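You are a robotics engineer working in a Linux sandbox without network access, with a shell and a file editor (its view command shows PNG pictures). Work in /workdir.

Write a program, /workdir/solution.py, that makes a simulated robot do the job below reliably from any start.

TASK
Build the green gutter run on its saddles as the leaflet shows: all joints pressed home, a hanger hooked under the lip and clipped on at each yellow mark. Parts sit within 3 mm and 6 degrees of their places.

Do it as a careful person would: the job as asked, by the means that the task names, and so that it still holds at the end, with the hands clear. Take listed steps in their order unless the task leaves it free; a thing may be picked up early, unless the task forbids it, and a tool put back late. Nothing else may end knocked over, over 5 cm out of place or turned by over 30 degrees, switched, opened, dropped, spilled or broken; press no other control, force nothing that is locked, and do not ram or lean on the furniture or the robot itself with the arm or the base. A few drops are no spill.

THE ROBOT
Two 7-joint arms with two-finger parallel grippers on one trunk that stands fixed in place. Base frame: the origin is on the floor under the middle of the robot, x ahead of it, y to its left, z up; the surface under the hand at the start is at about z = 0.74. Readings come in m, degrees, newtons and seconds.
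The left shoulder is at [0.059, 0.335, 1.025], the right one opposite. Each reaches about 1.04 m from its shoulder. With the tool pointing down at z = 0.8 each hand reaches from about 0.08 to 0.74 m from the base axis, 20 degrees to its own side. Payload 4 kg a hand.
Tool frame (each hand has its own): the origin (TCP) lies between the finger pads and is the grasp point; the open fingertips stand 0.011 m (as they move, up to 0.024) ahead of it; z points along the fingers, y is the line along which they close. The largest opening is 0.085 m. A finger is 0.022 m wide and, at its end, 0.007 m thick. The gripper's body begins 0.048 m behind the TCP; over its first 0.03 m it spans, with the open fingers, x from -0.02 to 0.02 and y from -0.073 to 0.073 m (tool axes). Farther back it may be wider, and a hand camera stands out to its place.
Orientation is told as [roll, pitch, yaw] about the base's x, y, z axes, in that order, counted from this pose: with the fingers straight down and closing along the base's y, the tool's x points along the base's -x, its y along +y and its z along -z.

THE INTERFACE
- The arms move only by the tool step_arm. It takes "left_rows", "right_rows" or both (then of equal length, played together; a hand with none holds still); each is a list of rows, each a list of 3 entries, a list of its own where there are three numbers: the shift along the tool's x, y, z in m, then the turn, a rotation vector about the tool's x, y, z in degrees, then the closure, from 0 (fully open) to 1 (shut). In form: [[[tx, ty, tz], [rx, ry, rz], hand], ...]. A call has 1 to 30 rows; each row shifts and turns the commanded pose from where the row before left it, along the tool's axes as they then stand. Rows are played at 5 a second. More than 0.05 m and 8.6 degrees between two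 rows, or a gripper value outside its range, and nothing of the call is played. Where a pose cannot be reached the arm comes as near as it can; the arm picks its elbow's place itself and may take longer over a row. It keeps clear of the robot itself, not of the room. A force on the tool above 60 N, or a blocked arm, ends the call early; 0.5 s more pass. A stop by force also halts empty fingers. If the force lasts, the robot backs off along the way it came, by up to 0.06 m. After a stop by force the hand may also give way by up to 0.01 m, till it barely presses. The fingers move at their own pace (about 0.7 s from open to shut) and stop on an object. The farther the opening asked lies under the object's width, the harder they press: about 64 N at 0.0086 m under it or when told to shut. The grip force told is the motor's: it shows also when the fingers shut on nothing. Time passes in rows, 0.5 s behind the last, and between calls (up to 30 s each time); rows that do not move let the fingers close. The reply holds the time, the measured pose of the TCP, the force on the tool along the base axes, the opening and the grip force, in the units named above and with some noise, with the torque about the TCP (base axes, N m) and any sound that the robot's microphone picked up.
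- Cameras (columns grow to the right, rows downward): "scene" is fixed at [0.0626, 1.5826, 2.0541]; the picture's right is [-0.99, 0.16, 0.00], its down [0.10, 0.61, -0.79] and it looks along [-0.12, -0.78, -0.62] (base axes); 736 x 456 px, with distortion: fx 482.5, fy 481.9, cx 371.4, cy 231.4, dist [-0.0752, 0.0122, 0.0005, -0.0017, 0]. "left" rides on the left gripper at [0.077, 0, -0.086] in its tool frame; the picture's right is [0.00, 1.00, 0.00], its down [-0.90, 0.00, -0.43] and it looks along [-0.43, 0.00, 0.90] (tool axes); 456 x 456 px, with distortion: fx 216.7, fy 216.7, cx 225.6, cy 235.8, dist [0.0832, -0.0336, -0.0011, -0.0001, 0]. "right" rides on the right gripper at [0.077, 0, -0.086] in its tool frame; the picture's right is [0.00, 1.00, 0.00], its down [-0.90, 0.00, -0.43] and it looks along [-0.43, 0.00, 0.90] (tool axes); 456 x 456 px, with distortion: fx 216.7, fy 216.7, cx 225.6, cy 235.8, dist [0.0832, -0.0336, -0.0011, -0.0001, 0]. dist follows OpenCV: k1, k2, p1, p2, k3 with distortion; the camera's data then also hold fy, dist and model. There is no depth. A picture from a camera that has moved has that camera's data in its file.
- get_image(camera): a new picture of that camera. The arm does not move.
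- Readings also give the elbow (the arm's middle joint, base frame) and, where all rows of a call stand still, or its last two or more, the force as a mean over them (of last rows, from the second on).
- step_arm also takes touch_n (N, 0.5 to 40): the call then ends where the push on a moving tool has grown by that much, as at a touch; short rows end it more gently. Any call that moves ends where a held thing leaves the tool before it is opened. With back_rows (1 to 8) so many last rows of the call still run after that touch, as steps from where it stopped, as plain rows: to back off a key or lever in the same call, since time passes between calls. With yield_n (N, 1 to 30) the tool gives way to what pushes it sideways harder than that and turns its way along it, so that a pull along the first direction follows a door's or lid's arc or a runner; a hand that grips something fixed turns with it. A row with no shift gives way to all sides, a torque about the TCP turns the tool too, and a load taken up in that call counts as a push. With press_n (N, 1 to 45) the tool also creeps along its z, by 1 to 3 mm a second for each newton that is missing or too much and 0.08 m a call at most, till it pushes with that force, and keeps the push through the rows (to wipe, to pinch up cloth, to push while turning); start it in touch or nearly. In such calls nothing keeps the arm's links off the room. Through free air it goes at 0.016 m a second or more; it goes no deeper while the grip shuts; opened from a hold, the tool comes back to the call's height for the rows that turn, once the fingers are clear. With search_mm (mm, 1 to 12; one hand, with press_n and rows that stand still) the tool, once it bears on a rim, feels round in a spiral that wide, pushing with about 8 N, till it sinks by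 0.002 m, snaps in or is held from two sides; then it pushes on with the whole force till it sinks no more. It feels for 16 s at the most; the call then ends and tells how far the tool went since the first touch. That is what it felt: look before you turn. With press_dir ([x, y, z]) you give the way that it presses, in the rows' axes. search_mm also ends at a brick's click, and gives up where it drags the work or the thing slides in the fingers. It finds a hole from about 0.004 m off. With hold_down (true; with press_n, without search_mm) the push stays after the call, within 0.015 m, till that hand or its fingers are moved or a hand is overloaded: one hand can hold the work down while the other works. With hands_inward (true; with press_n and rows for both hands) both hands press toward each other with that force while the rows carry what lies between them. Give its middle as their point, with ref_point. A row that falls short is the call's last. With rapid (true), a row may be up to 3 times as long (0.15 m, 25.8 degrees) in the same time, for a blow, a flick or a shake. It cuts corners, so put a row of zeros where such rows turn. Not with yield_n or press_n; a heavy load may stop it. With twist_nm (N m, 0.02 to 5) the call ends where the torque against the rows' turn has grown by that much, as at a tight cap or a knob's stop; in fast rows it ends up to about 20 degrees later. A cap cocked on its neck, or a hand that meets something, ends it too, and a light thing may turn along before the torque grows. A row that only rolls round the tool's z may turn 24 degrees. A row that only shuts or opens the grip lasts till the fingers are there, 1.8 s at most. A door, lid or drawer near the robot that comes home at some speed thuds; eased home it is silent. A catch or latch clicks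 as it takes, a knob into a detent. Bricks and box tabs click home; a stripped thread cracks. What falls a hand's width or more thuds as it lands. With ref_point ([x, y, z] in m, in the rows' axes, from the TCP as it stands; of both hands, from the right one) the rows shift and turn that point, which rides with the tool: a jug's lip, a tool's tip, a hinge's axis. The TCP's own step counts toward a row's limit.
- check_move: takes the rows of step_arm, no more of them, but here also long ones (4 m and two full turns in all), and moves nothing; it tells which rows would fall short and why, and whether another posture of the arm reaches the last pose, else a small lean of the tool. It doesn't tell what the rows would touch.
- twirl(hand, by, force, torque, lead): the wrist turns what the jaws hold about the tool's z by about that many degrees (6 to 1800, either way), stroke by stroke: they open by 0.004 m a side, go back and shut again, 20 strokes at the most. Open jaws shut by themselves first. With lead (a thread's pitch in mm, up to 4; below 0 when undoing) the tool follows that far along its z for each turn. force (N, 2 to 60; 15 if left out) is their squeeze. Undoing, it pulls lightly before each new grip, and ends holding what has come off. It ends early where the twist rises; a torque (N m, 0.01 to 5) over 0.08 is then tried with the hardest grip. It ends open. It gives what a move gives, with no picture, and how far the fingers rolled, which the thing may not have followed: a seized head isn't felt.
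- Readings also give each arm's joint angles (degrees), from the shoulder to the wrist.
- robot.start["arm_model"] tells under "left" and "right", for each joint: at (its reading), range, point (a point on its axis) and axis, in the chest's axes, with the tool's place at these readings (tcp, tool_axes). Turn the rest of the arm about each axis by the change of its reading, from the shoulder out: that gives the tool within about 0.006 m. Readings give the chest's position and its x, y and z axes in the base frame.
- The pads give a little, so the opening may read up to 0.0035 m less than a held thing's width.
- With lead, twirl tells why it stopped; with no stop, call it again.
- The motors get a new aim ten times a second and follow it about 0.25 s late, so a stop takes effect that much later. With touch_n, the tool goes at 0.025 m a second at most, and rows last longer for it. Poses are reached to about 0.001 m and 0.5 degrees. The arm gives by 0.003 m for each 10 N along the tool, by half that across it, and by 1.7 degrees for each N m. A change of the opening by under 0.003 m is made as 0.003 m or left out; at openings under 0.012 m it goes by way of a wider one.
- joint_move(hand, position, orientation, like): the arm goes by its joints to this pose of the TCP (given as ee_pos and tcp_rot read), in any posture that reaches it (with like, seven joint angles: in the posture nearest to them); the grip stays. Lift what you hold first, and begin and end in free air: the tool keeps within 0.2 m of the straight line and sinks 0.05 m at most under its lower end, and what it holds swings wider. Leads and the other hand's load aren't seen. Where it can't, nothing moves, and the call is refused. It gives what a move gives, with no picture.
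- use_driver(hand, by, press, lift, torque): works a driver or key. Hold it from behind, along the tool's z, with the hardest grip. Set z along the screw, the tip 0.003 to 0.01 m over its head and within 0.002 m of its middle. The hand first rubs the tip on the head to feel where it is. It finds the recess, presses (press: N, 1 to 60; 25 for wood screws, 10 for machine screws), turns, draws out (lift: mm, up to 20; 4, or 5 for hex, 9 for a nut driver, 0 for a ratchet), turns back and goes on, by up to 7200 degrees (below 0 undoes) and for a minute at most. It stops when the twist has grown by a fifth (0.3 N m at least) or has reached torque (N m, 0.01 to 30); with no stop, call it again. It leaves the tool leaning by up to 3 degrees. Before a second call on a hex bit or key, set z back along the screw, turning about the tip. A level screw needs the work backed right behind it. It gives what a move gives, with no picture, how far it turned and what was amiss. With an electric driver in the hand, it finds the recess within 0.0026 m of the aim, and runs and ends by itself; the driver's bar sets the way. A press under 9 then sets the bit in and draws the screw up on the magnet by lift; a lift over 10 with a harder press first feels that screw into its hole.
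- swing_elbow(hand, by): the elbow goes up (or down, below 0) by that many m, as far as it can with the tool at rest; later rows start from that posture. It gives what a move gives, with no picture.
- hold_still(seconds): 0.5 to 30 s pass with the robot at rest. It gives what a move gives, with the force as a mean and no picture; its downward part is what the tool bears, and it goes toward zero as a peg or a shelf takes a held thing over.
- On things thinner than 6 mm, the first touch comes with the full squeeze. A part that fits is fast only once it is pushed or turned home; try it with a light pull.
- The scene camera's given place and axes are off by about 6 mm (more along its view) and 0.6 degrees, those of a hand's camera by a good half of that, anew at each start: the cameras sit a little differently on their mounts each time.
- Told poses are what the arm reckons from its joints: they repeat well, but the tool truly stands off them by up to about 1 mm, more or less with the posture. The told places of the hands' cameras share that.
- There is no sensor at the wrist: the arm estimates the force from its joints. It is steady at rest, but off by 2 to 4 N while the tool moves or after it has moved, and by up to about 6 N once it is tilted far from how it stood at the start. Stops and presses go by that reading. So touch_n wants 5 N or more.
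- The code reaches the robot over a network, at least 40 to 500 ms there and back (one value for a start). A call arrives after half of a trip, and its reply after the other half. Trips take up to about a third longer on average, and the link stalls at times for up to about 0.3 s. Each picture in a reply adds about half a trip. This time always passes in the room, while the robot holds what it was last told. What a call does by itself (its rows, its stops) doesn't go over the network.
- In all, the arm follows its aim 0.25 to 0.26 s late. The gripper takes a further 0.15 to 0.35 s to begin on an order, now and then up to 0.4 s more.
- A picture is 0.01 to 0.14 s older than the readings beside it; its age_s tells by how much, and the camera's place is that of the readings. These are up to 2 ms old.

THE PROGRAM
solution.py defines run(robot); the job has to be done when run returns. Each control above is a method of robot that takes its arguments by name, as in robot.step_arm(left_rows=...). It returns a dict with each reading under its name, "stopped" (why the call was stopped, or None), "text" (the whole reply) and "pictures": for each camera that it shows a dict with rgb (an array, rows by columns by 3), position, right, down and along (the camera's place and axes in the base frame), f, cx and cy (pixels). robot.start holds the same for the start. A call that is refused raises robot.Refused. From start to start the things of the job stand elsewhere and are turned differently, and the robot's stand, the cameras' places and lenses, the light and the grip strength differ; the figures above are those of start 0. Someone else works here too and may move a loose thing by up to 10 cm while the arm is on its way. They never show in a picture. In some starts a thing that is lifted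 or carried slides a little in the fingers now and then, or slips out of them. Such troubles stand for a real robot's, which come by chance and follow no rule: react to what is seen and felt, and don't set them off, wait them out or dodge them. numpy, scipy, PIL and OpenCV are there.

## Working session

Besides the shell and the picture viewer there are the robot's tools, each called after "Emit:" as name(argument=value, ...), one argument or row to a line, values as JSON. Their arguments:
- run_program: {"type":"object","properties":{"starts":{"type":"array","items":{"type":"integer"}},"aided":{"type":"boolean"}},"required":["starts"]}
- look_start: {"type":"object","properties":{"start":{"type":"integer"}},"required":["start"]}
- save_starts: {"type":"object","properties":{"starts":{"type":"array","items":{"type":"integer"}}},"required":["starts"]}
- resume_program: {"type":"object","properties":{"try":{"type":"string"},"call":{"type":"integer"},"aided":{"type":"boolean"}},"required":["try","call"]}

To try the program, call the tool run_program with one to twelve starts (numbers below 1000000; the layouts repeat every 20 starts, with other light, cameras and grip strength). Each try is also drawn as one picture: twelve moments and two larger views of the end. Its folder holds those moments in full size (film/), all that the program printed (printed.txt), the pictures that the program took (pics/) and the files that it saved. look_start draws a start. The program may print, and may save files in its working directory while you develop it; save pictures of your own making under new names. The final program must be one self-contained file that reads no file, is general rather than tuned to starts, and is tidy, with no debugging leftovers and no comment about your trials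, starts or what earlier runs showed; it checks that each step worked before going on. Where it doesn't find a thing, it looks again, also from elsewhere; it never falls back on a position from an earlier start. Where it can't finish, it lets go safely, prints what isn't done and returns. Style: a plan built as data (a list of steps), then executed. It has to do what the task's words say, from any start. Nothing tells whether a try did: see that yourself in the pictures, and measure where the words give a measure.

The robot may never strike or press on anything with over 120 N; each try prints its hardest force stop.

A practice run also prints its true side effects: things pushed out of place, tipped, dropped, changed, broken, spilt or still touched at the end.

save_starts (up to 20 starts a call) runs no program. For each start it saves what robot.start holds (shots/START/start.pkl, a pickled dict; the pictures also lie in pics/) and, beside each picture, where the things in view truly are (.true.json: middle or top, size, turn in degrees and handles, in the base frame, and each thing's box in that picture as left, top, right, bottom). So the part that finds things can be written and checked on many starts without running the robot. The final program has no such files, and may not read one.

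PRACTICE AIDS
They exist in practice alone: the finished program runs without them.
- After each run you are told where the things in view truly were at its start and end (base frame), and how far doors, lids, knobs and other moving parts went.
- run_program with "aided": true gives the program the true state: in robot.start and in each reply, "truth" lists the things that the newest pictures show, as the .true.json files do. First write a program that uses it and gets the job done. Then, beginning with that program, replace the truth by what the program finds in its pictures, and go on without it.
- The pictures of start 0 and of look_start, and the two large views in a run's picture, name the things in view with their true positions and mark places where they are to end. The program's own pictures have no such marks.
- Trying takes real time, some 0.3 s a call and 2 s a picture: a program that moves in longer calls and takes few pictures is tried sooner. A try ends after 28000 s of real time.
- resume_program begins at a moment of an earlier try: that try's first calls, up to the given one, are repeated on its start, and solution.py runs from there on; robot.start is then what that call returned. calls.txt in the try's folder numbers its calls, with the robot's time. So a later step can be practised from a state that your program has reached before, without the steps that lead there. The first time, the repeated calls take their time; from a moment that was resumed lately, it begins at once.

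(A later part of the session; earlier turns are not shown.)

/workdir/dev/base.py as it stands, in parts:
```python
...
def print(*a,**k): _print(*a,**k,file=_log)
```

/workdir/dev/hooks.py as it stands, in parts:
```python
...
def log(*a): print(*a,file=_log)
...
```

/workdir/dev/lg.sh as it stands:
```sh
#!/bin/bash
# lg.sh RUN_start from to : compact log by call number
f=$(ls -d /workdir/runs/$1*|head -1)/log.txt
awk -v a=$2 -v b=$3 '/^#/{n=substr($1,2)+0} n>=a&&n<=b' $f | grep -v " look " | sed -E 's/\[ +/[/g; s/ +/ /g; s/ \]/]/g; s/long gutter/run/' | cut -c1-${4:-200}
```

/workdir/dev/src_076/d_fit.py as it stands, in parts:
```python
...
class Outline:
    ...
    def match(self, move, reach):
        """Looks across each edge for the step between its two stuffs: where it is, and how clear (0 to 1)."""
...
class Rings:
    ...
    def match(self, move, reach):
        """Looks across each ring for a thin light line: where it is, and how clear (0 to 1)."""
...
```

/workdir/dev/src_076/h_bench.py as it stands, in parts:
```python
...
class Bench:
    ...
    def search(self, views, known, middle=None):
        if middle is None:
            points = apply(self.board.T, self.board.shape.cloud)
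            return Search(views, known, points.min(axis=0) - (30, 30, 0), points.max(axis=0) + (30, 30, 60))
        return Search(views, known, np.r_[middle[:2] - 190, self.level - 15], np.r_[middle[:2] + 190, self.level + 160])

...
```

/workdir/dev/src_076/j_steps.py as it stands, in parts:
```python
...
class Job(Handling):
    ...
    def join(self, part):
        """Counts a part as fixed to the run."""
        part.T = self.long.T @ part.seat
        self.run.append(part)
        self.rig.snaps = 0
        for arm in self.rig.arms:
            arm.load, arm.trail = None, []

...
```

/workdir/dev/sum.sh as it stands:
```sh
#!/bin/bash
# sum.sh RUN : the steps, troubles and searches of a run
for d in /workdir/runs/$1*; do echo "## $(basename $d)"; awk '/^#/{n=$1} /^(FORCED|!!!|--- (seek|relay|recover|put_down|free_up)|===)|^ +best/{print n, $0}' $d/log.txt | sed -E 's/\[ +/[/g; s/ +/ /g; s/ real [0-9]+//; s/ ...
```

```bash
cd /workdir && dev/lg.sh 076_start301 156 186 170; ls runs/076_start301 | head -20; cat dev/lib.py
```

```text
#156 can_pass right False [65.9 -179.1 33.8 14.8 0.1 269.5] [-147.7 -337.2 34.7 7.6 -13. 210.3]
#157 can_pass right False [65.8 -183.6 28. 14.8 0.1 269.5] [-151.6 -339.5 28.9 7.6 -13. 210.3]
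#158 can_pass right False [65.9 -180.4 38.6 14.8 0.1 269.5] [-148.9 -337.9 39.6 7.6 -13. 210.3]
#159 can_pass right False [65.8 -185.1 33.8 14.8 0.1 269.5] [-152.9 -340.2 34.7 7.6 -13. 210.3]
#160 can_pass right True [65.8 -184.2 20.3 29.8 -0. 269.5] [-97.7 -294.9 21.2 30. 0.1 270.3]
#161 [325] L[-141.2 350.6 250.3][-0. 0.2 180.4] F[2 -1 1] w85.2 d1.6 
#162 [330] R[65.9 -206. 59.5][29.8 -0.2 269.6] F[-2 0 -2] w85.2 d0.6 
 fit 0.15 n77 joiner [0.1 -160.1 9.7] [-0.2 0.2 -0.6] moved[0. -1.3 0.] err[-0.9 0.9 -1.3] y-1.0 t90
#164 [336] R[-95.8 -159. 111.2][-0.2 -25.1 180.1] F[-1 1 1] w85.2 d0.7 
 fit 0.61 n147 joiner [1.2 -160.2 9.7] [-0.2 0.2 -0.6] moved[1.2 -1.4 0.] err[0.2 0.8 -1.3] y-1.0 t90
#166 [342] R[66.2 -207.9 58.][30. 0.2 269.4] F[-1 0 -1] w85.2 d1.5 
#167 [343] R[66.9 -207.8 58.4][30. 0.1 269.4] F[-2 0 -1] w16.8 d0.8 
#168 [344] R[67.4 -206.4 57.2][30. 0.1 269.4] F[-2 -1 -1] w16.8 d0.8 
#169 [345] R[67.5 -206.4 56.3][29.5 -0.4 269.] F[-1 0 -1] w16.8 d0.9 
#170 [348] R[67.2 -185.8 19.6][29.5 -0.4 269.] F[-1 0 0] w16.8 d0.7 
#171 [349] R[67.1 -185.8 20.][29.5 -0.3 269.] F[-1 1 0] w3.2 d0.4 
#172 [353] R[37.6 -219.3 27.9][29.7 -0.7 268.8] F[1 -1 -1] w3.2 d3.1 
#173 [354] R[36.6 -218.3 36.7][29.6 -0.5 268.9] F[1 -1 -2] w3.2 d1.8 
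--- set_down ['right'] real 430
#175 [359] R[-97.8 -294.9 75.1][29.4 0.3 270.1] F[-2 0 -1] w3.2 d0.8 
#176 [362] R[-96.5 -295.4 20.3][29.6 0.1 270.1] F[0 -1 2] w3.2 d1.9 
#177 [364] R[-95.8 -295.1 21.2][29.5 -0.2 270.2] F[-1 -1 0] w3.2 d1.2 
#178 [365] R[-95.6 -295.1 21.4][29.5 -0.2 270.2] F[-1 -1 0] w16.8 d1.5 
#179 [367] R[-96.7 -340.4 99.6][29.5 -0.2 270.2] F[-2 1 -2] w16.8 d1.3 
--- seek ['joiner'] real 445
#180 [368] R[-96.7 -340.3 99.4][29.5 -0.2 270.1] F[-2 1 -2] w85.2 d1.3 
#181 [371] R[-162.1 -265.7 176.3][-9.9 0. 269.9] F[0 0 0] w85.2 d0.7 
#183 [376] R[-279.6 -270.9 141.3][-0. -24.8 179.9] F[0 0 2] w85.2 d0.7 
#185 [379] R[-156.5 -270.1 177.2][-0.1 9.8 180.1] F[-1 1 0] w85.2 d0.6 
calls.txt
film
film.png
joints.txt
log.txt
pics
printed.txt
s023.pkl
s045.pkl
s130.pkl
s327.pkl
s368.pkl
s395.pkl
s441.pkl
s443.pkl
s473.pkl
s513.pkl
s560.pkl
s605.pkl
s636.pkl
import glob,pickle,time,sys,os
os.chdir('/workdir')
for _f in sorted(glob.glob('/workdir/src/[a-y]_*.py')): exec(compile(open(_f).read(),_f,'exec'),globals())
np.set_printoptions(suppress=True,precision=2,linewidth=170)
def truth(T,name): return [t for t in T if name in t['name']]
def tile(ims,cols,out='/workdir/pics/m.png'):
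    h=max(i.shape[0] for i in ims);w=max(i.shape[1] for i in ims);rows=(len(ims)+cols-1)//cols
    M=np.zeros((h*rows,w*cols,3),np.uint8)
    for k,i in enumerate(ims): M[k//cols*h:k//cols*h+i.shape[0],k%cols*w:k%cols*w+i.shape[1]]=i
    cv2.imwrite(out,M)
import functools
hand_shape=functools.lru_cache(None)(hand_shape)
def shapes(): return dict(long=gutter_shape(LONG,HOLE),short=gutter_shape(SHORT),joiner=joiner_shape(),lcap=cap_shape(-1),rcap=cap_shape(1),hanger=hanger_shape(),outlet=outlet_shape(),strainer=strainer_shape(),board=board_shape())
def true_things(T,S):
    out=[]
    for t in T:
        n=t['name']; c=np.array(t['centre'])*1000; yaw=t.get('yaw',0)
        if 'long' in n: out.append(Thing('long',S['long'],pose(c)@turn('z',yaw+90)@at(0,0,-45)))
        elif 'short' in n: out.append(Thing('short',S['short'],pose(c)@turn('z',yaw)@at(0,0,-45)))
        elif 'joiner' in n: out.append(Thing('joiner',S['joiner'],pose(c)@turn('z',yaw)@at(0,0,-43)))
        elif 'left-hand' in n: out.append(Thing('lcap',S['lcap'],pose(c)@at(0,7,-43)))
        elif 'right-hand' in n: out.append(Thing('rcap',S['rcap'],pose(c)@at(0,-7,-43)))
        elif 'hanger' in n: out.append(Thing('hanger',S['hanger'],pose(c)@turn('z',yaw+90)@at(0,0,-21)))
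        elif 'outlet' in n: out.append(Thing('outlet',S['outlet'],pose(c)@at(0,0,-16.5)))
        elif 'strainer' in n: out.append(Thing('strainer',S['strainer'],pose(c)@at(0,0,-37.5)))
    return out
def handthings(hands): return [Thing('hand',hand_shape(round(w)),pose(p,R)) for p,R,w in hands]
def load_survey(f,S):
    d=pickle.load(open(f,'rb')); G=d['G']; cf=f.replace('.pkl','_cal.pkl')
    cams=pickle.load(open(cf,'rb')) if os.path.exists(cf) else {}
    views=[]; out={}
    for side in ('left','right'):
        cam=Camera(); vs=[View(v['pic'],cam,handthings(v['hands'])) for v in d['views'] if v['side']==side]
        if side in cams: cam.error,z=cams[side]
        else:
            xs,ys=np.meshgrid(np.arange(-245,105.),np.arange(-545,345.),indexing='ij'); grid=np.stack([xs+G[0],ys+G[1],0*xs],-1)
            z=calibrate(cam,vs[1:],grid,752.)
        out[side]=(cam.error,z); cam.level=z
        for i,v in enumerate(vs): v.side=side; v.tag=f'{side[0]}{i}'
        views+=vs
    pickle.dump(out,open(cf,'wb'))
    T=list(d['start'])
    for v in d['views']:
        for t in v['truth'] or []:
            if not any(t['name']==u['name'] and t['centre']==u['centre'] for u in T): T.append(t)
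    th=true_things(T,S); th.append(Thing('board',S['board'],at(round(G[0]/10)*10,G[1],788)))
    return views,th,G
PAL=np.array([(60,140,200),(0,160,0),(130,110,110),(255,200,200),(255,0,255),(255,255,255),(0,0,0),(0,255,255),(0,0,160),(70,70,70)],np.uint8)
def render(view,things,step=1):
    u,v=np.meshgrid(np.arange(0,456,step),np.arange(0,456,step)); rays=view.rays(np.stack([u,v],-1))*100
    st=np.concatenate([cast(view.T[:3,3],r,things+view.near)[0] for r in np.array_split(rays,20)])
    return st.reshape(u.shape)
def overlay(view,things,s=2,box=None,match=False,only=None,gain=1.0,edges=()):
    x0,y0,x1,y1=box or (0,0,456,456)
    im=cv2.resize((255*(view.rgb[y0:y1,x0:x1,::-1]/255)**(1/gain)).astype(np.uint8),None,fx=s,fy=s,interpolation=cv2.INTER_CUBIC)
    def dot(uv,c,r=1):
        for p in uv: cv2.circle(im,tuple(np.round(((p-(x0,y0)+0.5)*s-0.5)*8).astype(int)),int(r*8),c,-1,cv2.LINE_AA,3)
    for t in things:
        if only and t.name not in only: continue
        o=Outline(view,t,[x for x in things if x is not t])
        if not len(o.points): continue
        p=view.pixels(o.points)
        if match:
            uv,c=o.match(np.eye(4),2); ok=(c>0.4)&(np.linalg.norm(uv-p,axis=1)<1); dot(p[ok],(0,255,255),0.6); dot(p[~ok],(0,0,255),0.6)
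        else: dot(p,(0,0,255),0.6)
    for t in edges: dot(view.pixels(apply(t.T,t.shape.edge)).clip(-50,500),(255,255,0),0.5)
    cv2.putText(im,getattr(view,'tag',''),(4,16),0,0.55,(0,255,255),1)
    return im
def load_close(f,views,side=None):
    d=pickle.load(open(f,'rb')); p=np.array(d['pic']['position'])*1000
    r=d.get('read',{})
    if side is None:
        side=min(('left','right'),key=lambda s:np.linalg.norm(np.array(r[s+'_ee_pos'])*1000-p)) if 'left_ee_pos' in r else None
    v=View(d['pic'],next(v.camera for v in views if v.side==(side or 'left'))); v.side=side; v.tag=f.split('/')[-1][:-4]; v.truth=d.get('truth')
    E=np.eye(4); E[:3,:3]=np.array([[0,1,0],[-0.9026,0,-0.4305],[-0.4305,0,0.9026]]).T; E[:3,3]=(77,0,-86)
    v.tool=v.told@inv(E); v.near=[Thing('hand',hand_shape(85),v.tool)]
    return v
def around(view,t,pad=12):
    uv=view.pixels(apply(t.T,t.shape.cloud)); a=(uv.min(0)-pad).clip(0,456).astype(int); b=(uv.max(0)+pad).clip(0,456).astype(int); return (a[0],a[1],b[0],b[1])
def zoom(view,th,t,size=600,**k):
    b=around(view,t); s=size/max(b[2]-b[0],b[3]-b[1]); return overlay(view,th,s,b,**k)
SIDE4=dict(h_s0='left',h_s1='left',h_top='left',j_top='right',j_y90='right',j_y90b='right',l_end='right',l_end2='left',l_top='left',lc_top='left',o_s1='left',o_s2='left',rc_in='right',rc_in2='right',rc_out='right',rc_top='right',s_end0='right',s_end1='right',sad_top='right',w_s='left',w_top='left')

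# ---- v-files of runs
_SH={}
def SH():
    if not _SH:
        s=shapes(); _SH.update({'board':s['board'],'long gutter':s['long'],'short gutter':s['short'],'joiner':s['joiner'],'hanger':s['hanger'],'outlet':s['outlet'],'strainer':s['strainer'],'left cap':s['lcap'],'right cap':s['rcap']})
    return _SH
def loadv(run,n):
    f=glob.glob(f'/workdir/runs/{run}*/v{n:03d}.pkl')[0]; d=pickle.load(open(f,'rb')); pic=dict(d['pic']); pic['rgb']=cv2.imdecode(pic['rgb'],1)
    cam=Camera(); cam.error=d['error']; cam.wood=d['wood']
    v=View(pic,cam,[Thing('hand',hand_shape(round(w)),T) for T,w in d['hands']]); v.side=d['side']; v.tag=f'{run}.{n}'; v.truth=d['truth']
    k=0 if v.side=='left' else 1; v.tool=d['hands'][k][0]; v.width=d['hands'][k][1]
    th=[Thing(nm,SH()[nm],T) for nm,T in d['things']]; v.load=None if d['load'][k] is None else th[d['load'][k]]; v.run=[th[i] for i in d['run']]
    return v,th
def tr(v,t):
    N={'long gutter':'long','short gutter':'short','left cap':'left-hand','right cap':'right-hand'}
    c=[u for u in v.truth or [] if N.get(t.name,t.name) in u['name']]
    return min(c,key=lambda u:np.linalg.norm(np.array(u['centre'])*1000-t.middle)) if c else None
```

```bash
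cd /workdir && grep -n "pop" runs/0[5-7]*/log.txt | cut -c1-60 | awk -F: '{print $1, $3}' ; dev/sum.sh 076_start200 | grep -v best | head -50
```

```text
runs/055_start15/log.txt #74 [170] R[  64.2 -112.8   69.
runs/055_start8/log.txt #110 [232] R[  64.6 -126.5   69.
runs/059_start17/log.txt #54 [148] R[ -65.4 -174.    93.7
runs/076_start200/log.txt #217 [455] L[  5.1 178.9  -5.3
runs/076_start301/log.txt #84 [208] L[  7.9 190.8  -5.7]
## 076_start200
 === find the board and the parts (state 0)
#23 === press the joiner onto the long gutter (state 23)
#27 --- seek ['joiner']
#54 FORCED DROP ('joiner', 'under')
#55 !!! put_joiner Trouble the joiner has slipped out of the hand
#55 --- recover []
#65 === press the joiner onto the long gutter (state 65)
#65 --- seek ['joiner']
#74 --- free_up ['joiner']
#74 --- relay ['joiner']
#89 --- seek ['joiner']
#137 === press the short gutter into the joiner (state 137)
#156 !!! put_short Trouble the short gutter does not sink into its saddles
#156 --- recover []
#159 --- put_down ['right']
#171 === press the short gutter into the joiner (state 171)
#171 --- seek ['short gutter']
#217 !!! put_short Trouble a joint has come apart
#217 --- recover []
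#232 === press the short gutter into the joiner (state 232)
#232 --- seek ['short gutter']
#263 === find the yellow marks (state 263)
#265 === hook and clip on hanger 1 (state 265)
#297 === hook and clip on hanger 2 (state 297)
#331 === hook and clip on hanger 3 (state 331)
#364 === press the outlet into its hole (state 364)
#374 FORCED DROP ('outlet', 0, 0, 0)
#375 !!! put_outlet Trouble the outlet has slipped out of the hand
#375 --- recover []
#383 === press the outlet into its hole (state 383)
#383 --- seek ['outlet']
#423 === set the strainer into the outlet (state 423)
#432 FORCED DROP ('strainer', 0, 0, 0)
#433 !!! put_strainer Trouble the strainer has slipped out of the hand
#433 --- recover []
#440 === set the strainer into the outlet (state 440)
#440 --- seek ['strainer']
#458 --- free_up ['strainer']
#458 --- relay ['strainer']
#461 --- free_up ['strainer']
#461 --- relay ['strainer']
#468 !!! relay Trouble the fingers missed the strainer
#468 !!! free_up Trouble the fingers missed the strainer
#468 !!! take Trouble the fingers missed the strainer
#468 !!! put_strainer Trouble the fingers missed the strainer
#468 --- recover []
#476 === set the strainer into the outlet (state 476)
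#476 --- seek ['strainer']
#492 --- free_up ['strainer']
```

```bash
cd /workdir && dev/lg.sh 076_start200 192 263 190 | grep -v "fit\|best"
```

```text
#192 [418] R[56.2 -298.5 83.][0.2 -0. 269.3] F[-1 0 0] w2.5 d1.4 
 follow 0.98 [0.1 -0.1 -0.] short gutter [-5.5 -297.8 57.6] [0.1 0. -0.7] err[0.5 1.2 -2.4] y-1.0 t90
#194 [420] R[57.7 -296.8 85.1][-0.1 0.5 269.8] F[-2 0 1] w2.5 d0.9 
#195 [421] R[57.5 -297.6 84.1][0.2 -0.2 269.3] F[-2 1 2] w2.5 d0.6 
#196 [422] R[57.8 -297.6 69.8][0.2 -0.2 269.3] F[-1 0 0] w2.5 d0.5 
#197 [423] R[59. -294.9 69.4][0.2 -0. 269.7] F[-3 -1 -1] w2.5 d0.8 
#198 [425] L[4.7 173.8 -5.7][0. -0. 89.7] F[0 0 0] w85.3 d1.2 
#199 [428] R[59.3 -261.4 68.][-0.1 0. 269.7] F[-2 -2 -1] w2.5 d1.2 
#200 [429] R[60.2 -260.9 68.4][-0. 0. 269.7] F[0 -2 0] w18.0 d0.7 
#201 [431] R[59.1 -261. 138.8][-0. -0.1 269.8] F[1 -1 0] w18.0 d1.2 
#202 [433] R[59.3 -260.9 138.6][-0. -0.1 269.7] F[1 -1 -1] w85.3 d0.9 
#203 [435] R[4.2 -384.6 117.5][0. -0.2 270.4] F[0 0 0] w85.3 d1.3 
#205 [437] R[6.2 -383.6 23.1][-0. 0. 269.9] F[0 0 0] w85.3 d1.2 
#206 [439] R[5.4 -384.1 -7.2][0.1 -0. 269.9] F[0 0 0] w85.3 d0.5 
#207 [441] R[6.2 -370.9 -6.6][-0. -0.1 269.9] F[0 0 -1] w85.3 d1.1 
--- squeeze ['short gutter'] real 516
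#208 [442] L[5. 170.7 -6.1][-0.1 0.1 89.6] F[1 1 0] w85.3 d1.0 R[5.8 -368.6 -7.1][0.2 -0.1 269.9] F[0 -1 0] w85.3 d0.8 
#209 [444] L[5.1 170.2 -6.1][-0.3 0.1 89.2] F[0 7 1] w85.3 d4.2 R[5.8 -368.5 -7.2][0.3 -0.1 269.9] F[-1 -7 1] w85.3 d4.5 
#210 [445] L[4.9 170. -6.2][-0.5 0.1 89.2] F[0 12 2] w85.3 d7.9 R[5.8 -368.4 -7.1][0.4 -0. 269.9] F[-1 -11 0] w85.3 d8.4 
#211 [447] L[4.9 169.8 -6.2][-0.6 0.1 89.2] F[0 18 2] w85.3 d11.5 R[5.8 -368.2 -7.2][0.6 -0.1 269.9] F[-1 -18 2] w85.3 d11.9 
#212 [448] L[4.9 169.7 -6.3][-0.7 0.1 89.2] F[-1 22 2] w85.3 d13.4 R[5.8 -368.2 -7.2][0.6 -0. 269.9] F[-1 -20 0] w85.3 d13.9 
#213 [450] L[4.8 169.5 -6.4][-0.8 0.1 89.3] F[0 24 2] w85.3 d16.3 R[5.7 -368.3 -7.1][0.7 -0. 269.7] F[-2 -25 1] w85.3 d17.2 
#214 [451] L[4.6 169.2 -6.6][-0.9 0.1 89.3] F[0 29 3] w85.3 d19.0 R[5.6 -368.1 -7.1][0.8 0.1 269.7] F[-2 -28 1] w85.3 d19.9 
#215 [452] L[4.9 168.8 -6.5][-1.1 0. 89.2] F[0 34 3] w85.3 d21.7 R[5.8 -367.9 -7.1][0.9 -0. 269.8] F[-2 -35 2] w85.3 d22.8 heard: snap
#216 [454] L[4.9 168.6 -5.3][-1.3 -0.3 89.1] F[0 0 0] w85.3 d1.2 R[7.1 -368. -7.1][1.1 0.1 269.9] F[0 -4 -1] w85.3 d1.3 
#217 [455] L[5.1 178.9 -5.3][-1.2 -0.3 89.1] F[0 -3 0] w85.3 d1.2 R[6.3 -377.2 -7.4][1. 0.1 269.9] F[2 0 0] w85.3 d0.9 heard: pop
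!!! put_short Trouble a joint has come apart
--- recover [] real 539
#218 [457] L[5.2 180.5 64.9][-1. 0. 89.] F[0 -1 0] w85.3 d0.5 
#219 [458] R[6. -378.8 63.4][1. -0. 269.5] F[0 1 1] w85.3 d1.1 
#220 [460] L[4.9 179.3 137.3][-1.1 0. 89.] F[1 -2 0] w85.3 d1.1 R[5.6 -378.8 137.4][1. -0.1 269.5] F[0 1 -2] w85.3 d1.5 
--- inspect [] real 542
#221 [464] L[-118.2 148.5 165.5][0.1 -25.2 179.9] F[2 -1 1] w85.3 d1.1 R[-120.6 -201.7 165.5][0.3 -25.1 180.2] F[1 0 -1] w85.3 d0.8 
#224 [467] L[-37.6 59.2 198.9][-0.2 0. 179.9] F[0 0 2] w85.3 d0.8 R[-38.7 -341.6 198.6][0.3 0.2 180.2] F[-1 1 1] w85.3 d1.0 
--- centre_run [6] real 549
--- inspect [] real 549
#227 [471] L[-118.4 149.3 165.3][0.1 -25.1 179.9] F[1 -2 1] w85.3 d1.4 R[-121.3 -201.6 165.6][0.2 -24.9 180.1] F[1 1 1] w85.3 d1.0 
#230 [474] L[-37.1 58.9 198.2][0.3 -0. 179.9] F[0 -1 1] w85.3 d1.2 R[-38.8 -341.7 198.9][0.2 0.2 180.1] F[1 -2 0] w85.3 d0.8 
=== press the short gutter into the joiner (state 232)
--- put_short ['short gutter'] real 558
--- seek ['short gutter'] real 558
#233 [481] R[-3.3 -255.8 175.1][-9.9 -0.1 270.1] F[0 0 0] w85.3 d0.5 
#235 [486] R[-121.1 -261.1 140.1][-0.1 -25. 180.2] F[0 0 0] w85.3 d0.6 
#237 [488] R[1.9 -261.3 175.2][0.1 10. 179.8] F[1 0 0] w85.3 d0.5 
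#239 [492] R[-3.9 -266.3 175.8][10.2 0.2 90.1] F[1 -1 1] w85.3 d0.6 
#241 [504] L[6.1 186. 117.4][0. 0. 90.1] F[-1 -1 1] w85.3 d1.2 
#243 [507] L[4.3 184.7 23.5][-0. -0.1 89.6] F[0 -1 2] w85.3 d0.4 
#244 [509] L[4. 184.6 -6.5][0.1 -0.1 89.6] F[1 -1 1] w85.3 d0.4 
#245 [511] L[4.1 171.8 -6.5][0.1 -0.1 89.6] F[0 0 0] w85.3 d0.4 
#246 [517] R[2.4 -383.4 118.4][-0.1 -0.1 269.8] F[1 0 -1] w85.3 d0.3 
#248 [520] R[2.2 -383.2 23.1][-0. -0.1 269.8] F[1 -1 1] w85.3 d0.3 
#249 [522] R[2.4 -383.8 -6.3][-0. -0.1 269.8] F[1 1 1] w85.3 d0.7 
#250 [523] R[2.7 -370.6 -6.7][-0. -0.1 269.8] F[0 -1 0] w85.3 d0.4 
--- squeeze ['short gutter'] real 599
#251 [525] L[4.4 169.7 -6.1][-0. -0.1 89.4] F[0 2 1] w85.3 d1.7 R[2.6 -368.5 -6.8][-0. -0.1 269.9] F[0 -5 -1] w85.3 d1.6 
#252 [526] L[4.4 169.3 -6.2][-0.3 0. 89.2] F[0 8 2] w85.3 d5.1 R[2.6 -368.2 -7.][0.2 -0.1 270.2] F[0 -10 0] w85.3 d5.3 
#253 [527] L[4.3 169.1 -6.4][-0.4 0. 89.2] F[1 11 2] w85.3 d7.7 R[2.7 -368. -7.][0.3 0. 270.4] F[-1 -14 1] w85.3 d7.9 
#254 [529] L[4.2 168.9 -6.4][-0.6 0. 89.1] F[1 16 2] w85.3 d10.9 R[2.5 -367.8 -7.1][0.5 0. 270.5] F[-2 -19 1] w85.3 d11.0 
#255 [530] L[4.2 168.8 -6.5][-0.7 0. 89.1] F[0 20 3] w85.3 d13.5 R[2.5 -367.7 -7.1][0.6 0. 270.5] F[-2 -23 2] w85.3 d13.7 
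#256 [531] L[4.4 168.7 -6.5][-0.8 0. 89.] F[-1 22 3] w85.3 d15.6 R[2.4 -367.7 -7.1][0.6 0. 270.5] F[-1 -25 0] w85.3 d15.9 
#257 [533] L[4.5 168.6 -6.5][-1. 0. 88.9] F[-1 28 4] w85.3 d19.1 R[2.6 -367.6 -7.2][0.8 0. 270.5] F[-1 -31 0] w85.3 d19.3 
#258 [534] L[4.5 168.6 -6.5][-1. 0. 88.9] F[0 32 4] w85.3 d21.2 R[2.6 -367.5 -7.2][0.9 0. 270.5] F[-1 -34 1] w85.3 d21.4 
#259 [535] L[4.5 168.6 -6.5][-1. 0. 88.9] F[0 35 4] w85.3 d24.0 R[2.6 -367.4 -7.2][1. 0. 270.5] F[-1 -38 1] w85.3 d24.1 
#260 [537] L[4.6 168.8 -6.5][-1.1 0. 88.9] F[0 40 5] w85.3 d27.4 R[2.6 -367.5 -7.3][1.1 0. 270.4] F[-3 -44 2] w85.3 d27.4 heard: snap
#261 [538] L[4.9 168.9 -5.7][-1.2 -0.2 88.9] F[-1 0 0] w85.3 d0.9 R[2.9 -367.4 -7.4][0.9 0.1 270.4] F[0 -2 -1] w85.3 d0.3 
#262 [540] L[4.5 179.2 -5.6][-1.2 -0.2 88.8] F[-1 -1 0] w85.3 d1.0 R[2.9 -378. -6.9][0.8 0.1 270.4] F[-1 -1 -1] w85.3 d0.7 
#263 [542] L[4.1 179.2 137.7][-1.2 -0.2 88.8] F[-1 0 0] w85.3 d1.6 R[2.4 -376.8 137.1][0.8 0. 270.4] F[-2 -1 -1] w85.3 d0.8 
=== find the yellow marks (state 263)
--- read_marks [] real 633
```

```bash
cd /workdir && cat > /tmp/st.py <<'E'
import glob,re,collections
rows=collections.defaultdict(list)
for f in sorted(glob.glob('runs/05[5-9]*/log.txt')+glob.glob('runs/06*/log.txt')+glob.glob('runs/076*/log.txt')):
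    step=sub='';prev='';n=0
    for l in open(f):
        if l.startswith('==='): step=' '.join(l.split()[1:4]); sub=''
        if l.startswith('---'): sub=l.split()[1]
        if l.startswith('#'): n=l.split()[0]
        m=re.match(r' +fit ([\d.]+) n(\d+) +long gutter',l)
        if m:
            kind='sight' if 'follow' in prev else 'look'
            side=re.search('left|right',look).group(0)
            rows[(step,sub,kind,side)].append((float(m.group(1)),int(m.group(2)),f.split('/')[1],n))
        if ' look ' in l: look=l
        prev=l
for k,v in sorted(rows.items()):
    v.sort(); print(k,len(v),[(a,n) for a,n,_,_ in v[:6]],'med',v[len(v)//2][:2])
E
python3 /tmp/st.py | cut -c1-220; cat tab.txt | head -30
```

```text
('', '', 'look', 'left') 1 [(0.89, 142)] med (0.89, 142)
('', '', 'look', 'right') 1 [(0.85, 115)] med (0.85, 115)
('find the board', 'find_board', 'look', 'right') 36 [(0.6, 3362), (0.61, 1354), (0.64, 1279), (0.65, 3489), (0.67, 1348), (0.68, 3453)] med (0.77, 1356)
('find the yellow', 'read_marks', 'look', 'right') 17 [(0.46, 131), (0.46, 187), (0.48, 183), (0.48, 183), (0.48, 188), (0.49, 138)] med (0.51, 183)
('hook and clip', 'inspect', 'look', 'right') 1 [(0.91, 1084)] med (0.91, 1084)
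('hook and clip', 'press_down', 'sight', 'left') 28 [(0.4, 126), (0.47, 124), (0.48, 123), (0.48, 123), (0.53, 122), (0.53, 138)] med (0.7, 143)
('hook and clip', 'press_down', 'sight', 'right') 23 [(0.38, 93), (0.47, 80), (0.47, 85), (0.49, 89), (0.5, 89), (0.51, 80)] med (0.57, 88)
('hook and clip', 'seek', 'look', 'left') 8 [(0.45, 617), (0.47, 444), (0.48, 805), (0.6, 1059), (0.65, 909), (0.68, 691)] med (0.65, 909)
('hook and clip', 'seek', 'look', 'right') 1 [(0.65, 598)] med (0.65, 598)
('hook and clip', 'seek', 'sight', 'left') 17 [(0.54, 54), (0.63, 165), (0.66, 123), (0.66, 135), (0.7, 106), (0.71, 48)] med (0.79, 98)
('hook and clip', 'seek', 'sight', 'right') 12 [(0.36, 37), (0.37, 59), (0.38, 43), (0.39, 40), (0.4, 40), (0.43, 38)] med (0.43, 38)
('hook and clip', 'take', 'sight', 'left') 101 [(0.37, 94), (0.4, 117), (0.42, 84), (0.45, 81), (0.47, 79), (0.48, 44)] med (0.7, 131)
('hook and clip', 'take', 'sight', 'right') 81 [(0.26, 47), (0.26, 48), (0.27, 45), (0.27, 47), (0.32, 53), (0.32, 61)] med (0.5, 50)
('press on the', 'hold', 'look', 'left') 15 [(0.17, 175), (0.19, 252), (0.2, 254), (0.23, 276), (0.24, 279), (0.25, 190)] med (0.3, 270)
('press on the', 'hold', 'look', 'right') 1 [(0.41, 169)] med (0.41, 169)
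('press on the', 'hold', 'sight', 'right') 2 [(0.28, 86), (0.41, 90)] med (0.41, 90)
('press on the', 'inspect', 'look', 'right') 7 [(0.18, 867), (0.19, 853), (0.46, 849), (0.48, 894), (0.49, 848), (0.74, 920)] med (0.48, 894)
('press on the', 'seek', 'look', 'left') 1 [(0.86, 335)] med (0.86, 335)
('press on the', 'seek', 'look', 'right') 1 [(0.82, 94)] med (0.82, 94)
('press on the', 'seek', 'sight', 'left') 1 [(0.38, 90)] med (0.38, 90)
('press on the', 'take', 'look', 'left') 13 [(0.74, 195), (0.74, 207), (0.77, 187), (0.78, 198), (0.79, 183), (0.79, 189)] med (0.79, 196)
('press on the', 'take', 'look', 'right') 26 [(0.55, 149), (0.59, 158), (0.6, 104), (0.61, 108), (0.63, 104), (0.68, 152)] med (0.8, 103)
('press on the', 'take', 'sight', 'left') 3 [(0.28, 68), (0.4, 76), (0.43, 88)] med (0.4, 76)
('press the joiner', 'hold', 'look', 'left') 5 [(0.59, 205), (0.68, 193), (0.77, 203), (0.77, 203), (0.9, 157)] med (0.77, 203)
('press the joiner', 'hold', 'look', 'right') 4 [(0.55, 225), (0.65, 209), (0.75, 208), (0.83, 140)] med (0.75, 208)
('press the joiner', 'inspect', 'look', 'right') 57 [(0.0, 896), (0.0, 931), (0.0, 1088), (0.0, 1108), (0.01, 672), (0.01, 758)] med (0.12, 1209)
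('press the joiner', 'seek', 'look', 'left') 9 [(0.01, 146), (0.42, 143), (0.63, 132), (0.63, 142), (0.74, 1119), (0.82, 147)] med (0.74, 1119)
('press the joiner', 'seek', 'look', 'right') 10 [(0.0, 285), (0.34, 323), (0.37, 169), (0.38, 168), (0.49, 312), (0.59, 378)] med (0.59, 378)
('press the joiner', 'seek', 'sight', 'right') 10 [(0.02, 68), (0.4, 84), (0.44, 80), (0.54, 84), (0.58, 88), (0.61, 66)] med (0.61, 66)
('press the joiner', 'take', 'look', 'left') 16 [(0.67, 139), (0.72, 127), (0.83, 141), (0.84, 140), (0.84, 141), (0.85, 123)] med (0.88, 147)
('press the joiner', 'take', 'sight', 'right') 14 [(0.49, 82), (0.53, 84), (0.58, 69), (0.58, 71), (0.58, 83), (0.59, 71)] med (0.6, 68)
('press the outlet', 'inspect', 'look', 'right') 6 [(0.88, 1016), (0.89, 1040), (0.91, 1016), (0.91, 1102), (0.92, 1107), (0.93, 1037)] med (0.91, 1102)
('press the outlet', 'seek', 'look', 'left') 7 [(0.29, 343), (0.49, 440), (0.52, 375), (0.53, 374), (0.54, 372), (0.66, 591)] med (0.53, 374)
('press the outlet', 'take', 'sight', 'left') 91 [(0.1, 210), (0.13, 155), (0.13, 211), (0.14, 144), (0.14, 217), (0.14, 255)] med (0.4, 300)
('press the short', 'hold', 'look', 'left') 3 [(0.64, 208), (0.67, 238), (0.8, 207)] med (0.67, 238)
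('press the short', 'hold', 'look', 'right') 3 [(0.45, 238), (0.5, 258), (0.53, 250)] med (0.5, 258)
('press the short', 'inspect', 'look', 'right') 27 [(0.14, 1134), (0.17, 1111), (0.47, 1196), (0.47, 1197), (0.48, 1189), (0.48, 1194)] med (0.56, 1219)
('press the short', 'put_short', 'look', 'left') 1 [(0.9, 146)] med (0.9, 146)
('press the short', 'put_short', 'look', 'right') 1 [(0.0, 146)] med (0.0, 146)
('press the short', 'seek', 'look', 'left') 3 [(0.53, 142), (0.87, 144), (0.88, 128)] med (0.87, 144)
('press the short', 'seek', 'look', 'right') 13 [(0.0, 87), (0.0, 92), (0.0, 142), (0.17, 35), (0.25, 191), (0.25, 199)] med (0.26, 197)
('press the short', 'seek', 'sight', 'right') 2 [(0.3, 87), (0.51, 92)] med (0.51, 92)
('press the short', 'take', 'look', 'left') 23 [(0.32, 142), (0.36, 142), (0.66, 141), (0.78, 143), (0.8, 141), (0.8, 145)] med (0.87, 143)
('press the short', 'take', 'look', 'right') 15 [(0.0, 45), (0.0, 52), (0.0, 81), (0.0, 84), (0.0, 91), (0.0, 92)] med (0.0, 94)
('press the short', 'take', 'sight', 'right') 23 [(0.19, 45), (0.19, 82), (0.2, 85), (0.21, 88), (0.21, 93), (0.22, 90)] med (0.44, 96)
('set the run', 'hold', 'look', 'left') 17 [(0.15, 147), (0.19, 165), (0.28, 214), (0.31, 165), (0.31, 187), (0.32, 177)] med (0.33, 207)
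('set the run', 'hold', 'look', 'right') 17 [(0.38, 195), (0.38, 214), (0.43, 194), (0.45, 173), (0.45, 185), (0.53, 198)] med (0.56, 168)
('set the run', 'inspect', 'look', 'right') 89 [(0.16, 971), (0.17, 938), (0.17, 950), (0.17, 963), (0.18, 940), (0.18, 942)] med (0.49, 963)
('set the strainer', 'inspect', 'look', 'right') 12 [(0.87, 891), (0.88, 862), (0.88, 889), (0.88, 923), (0.89, 889), (0.89, 914)] med (0.89, 920)
('set the strainer', 'seek', 'look', 'left') 13 [(0.29, 188), (0.56, 400), (0.63, 424), (0.64, 269), (0.65, 460), (0.67, 254)] med (0.73, 401)
('set the strainer', 'seek', 'look', 'right') 30 [(0.59, 471), (0.67, 274), (0.67, 290), (0.68, 291), (0.69, 289), (0.72, 291)] med (0.78, 289)
('set the strainer', 'take', 'sight', 'left') 54 [(0.03, 217), (0.03, 262), (0.04, 263), (0.05, 240), (0.05, 242), (0.05, 248)] med (0.22, 212)
--- start 0 L [0.4298, 0.165, 1.1294] R [0.4704, -0.2723, 1.0797] chest [-0.0001, -0.0, 1.0249] [1.0, 0.0004, 0.0] scene [0.0626 1.5826 2.0541] f 216.7 216.7 (456, 456, 3)
    clip                       [0.395, 0.027, 0.774] None None None None [0.395, 0.027, 0.782] -6.0
    drop outlet                [0.301, 0.18, 0.768] [0.058, 0.058, 0.033] 64.0 0 [0.752, 0.785]  
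    green left-hand end cap    [0.522, 0.368, 0.8] [0.137, 0.095, 0.015] -180.0 92 [0.752, 0.848]  
    green right-hand end cap   [0.522, -0.365, 0.8] [0.137, 0.095, 0.015] 0.0 90 [0.752, 0.847]  
    green slip joiner          [0.357, -0.156, 0.799] [0.137, 0.095, 0.06] 0.0 90 [0.752, 0.847]  
    gutter kit board           [0.45, 0.0, 0.768] [0.9, 0.36, 0.057] -90.0 0 [0.74, 0.797]  
    hidden hanger              [0.332, 0.026, 0.773] [0.022, 0.126, 0.042] -89.0 1 [0.751, 0.794]  
    hidden hanger              [0.357, -0.06, 0.773] [0.022, 0.126, 0.042] -90.0 1 [0.751, 0.794]  
    hidden hanger              [0.357, 0.09, 0.773] [0.022, 0.126, 0.042] -90.0 1 [0.751, 0.794]  
    long green gutter          [0.52, 0.1, 0.833] [0.32, 0.128, 0.09] -90.0 0 [0.788, 0.878]  
    short green gutter         [0.357, -0.33, 0.797] [0.128, 0.09, 0.19] 0.0 90 [0.752, 0.842]  
    wire leaf strainer         [0.341, 0.386, 0.789] [0.056, 0.056, 0.075] -112.0 0 [0.752, 0.827]  
--- start 1 L [0.4144, 0.1981, 1.1142] R [0.4373, -0.1435, 1.0801] chest [-0.0, 0.0001, 1.0248] [1.0, 0.0004, 0.0] scene [-0.0832 -1.9721  2.0936] f 216.7 216.7 (456, 456, 3)
    clip                       [0.434, 0.185, 0.774] None None None None [0.434, 0.185, 0.782] -6.0
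    drop outlet                [0.416, 0.312, 0.768] [0.058, 0.058, 0.033] 71.0 0 [0.752, 0.785]  
    green left-hand end cap    [0.572, 0.468, 0.8] [0.137, 0.095, 0.015] -180.0 92 [0.752, 0.848]  
    green right-hand end cap   [0.572, -0.265, 0.8] [0.137, 0.095, 0.015] 0.0 90 [0.752, 0.847]  
    green slip joiner          [0.407, -0.056, 0.799] [0.137, 0.095, 0.06] 0.0 90 [0.752, 0.847]  
    gutter kit board           [0.5, 0.1, 0.768] [0.9, 0.36, 0.057] -90.0 0 [0.74, 0.797]  
    hidden hanger              [0.373, 0.203, 0.773] [0.022, 0.126, 0.042] -107.0 1 [0.751, 0.794]  
    hidden hanger              [0.388, 0.031, 0.773] [0.022, 0.126, 0.042] -112.0 1 [0.751, 0.794]  
    hidden hanger              [0.407, 0.115, 0.773] [0.022, 0.126, 0.042] -90.0 1 [0.751, 0.794]  
    long green gutter          [0.57, 0.2, 0.833] [0.32, 0.128, 0.09] -90.0 0 [0.788, 0.878]  
    short green gutter         [0.407, -0.23, 0.797] [0.128, 0.09, 0.19] 0.0 90 [0.752, 0.842]  
    wire leaf strainer         [0.41, 0.39, 0.789] [0.056, 0.056, 0.075] 90.0 0 [0.752, 0.827]  
--- start 2 L [0.4253, 0.1742, 1.1199] R [0.4492, -0.3071, 1.1077] chest [-0.0, -0.0002, 1.0247] [1.0, 0.0004, 0.0] scene [0.3104 1.6147 1.9355] f 216.7 216.7 (456, 456, 3)
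    drop outlet                [0.58, 0.152, 0.768] [0.058, 0.058, 0.033] 6.0 0 [0.752, 0.785]  
    green left-hand end cap    [0.672, 0.318, 0.8] [0.137, 0.095, 0.015] -180.0 92 [0.752, 0.848]  
    green right-hand end cap   [0.672, -0.415, 0.8] [0.137, 0.095, 0.015] 0.0 90 [0.752, 0.847]  
```

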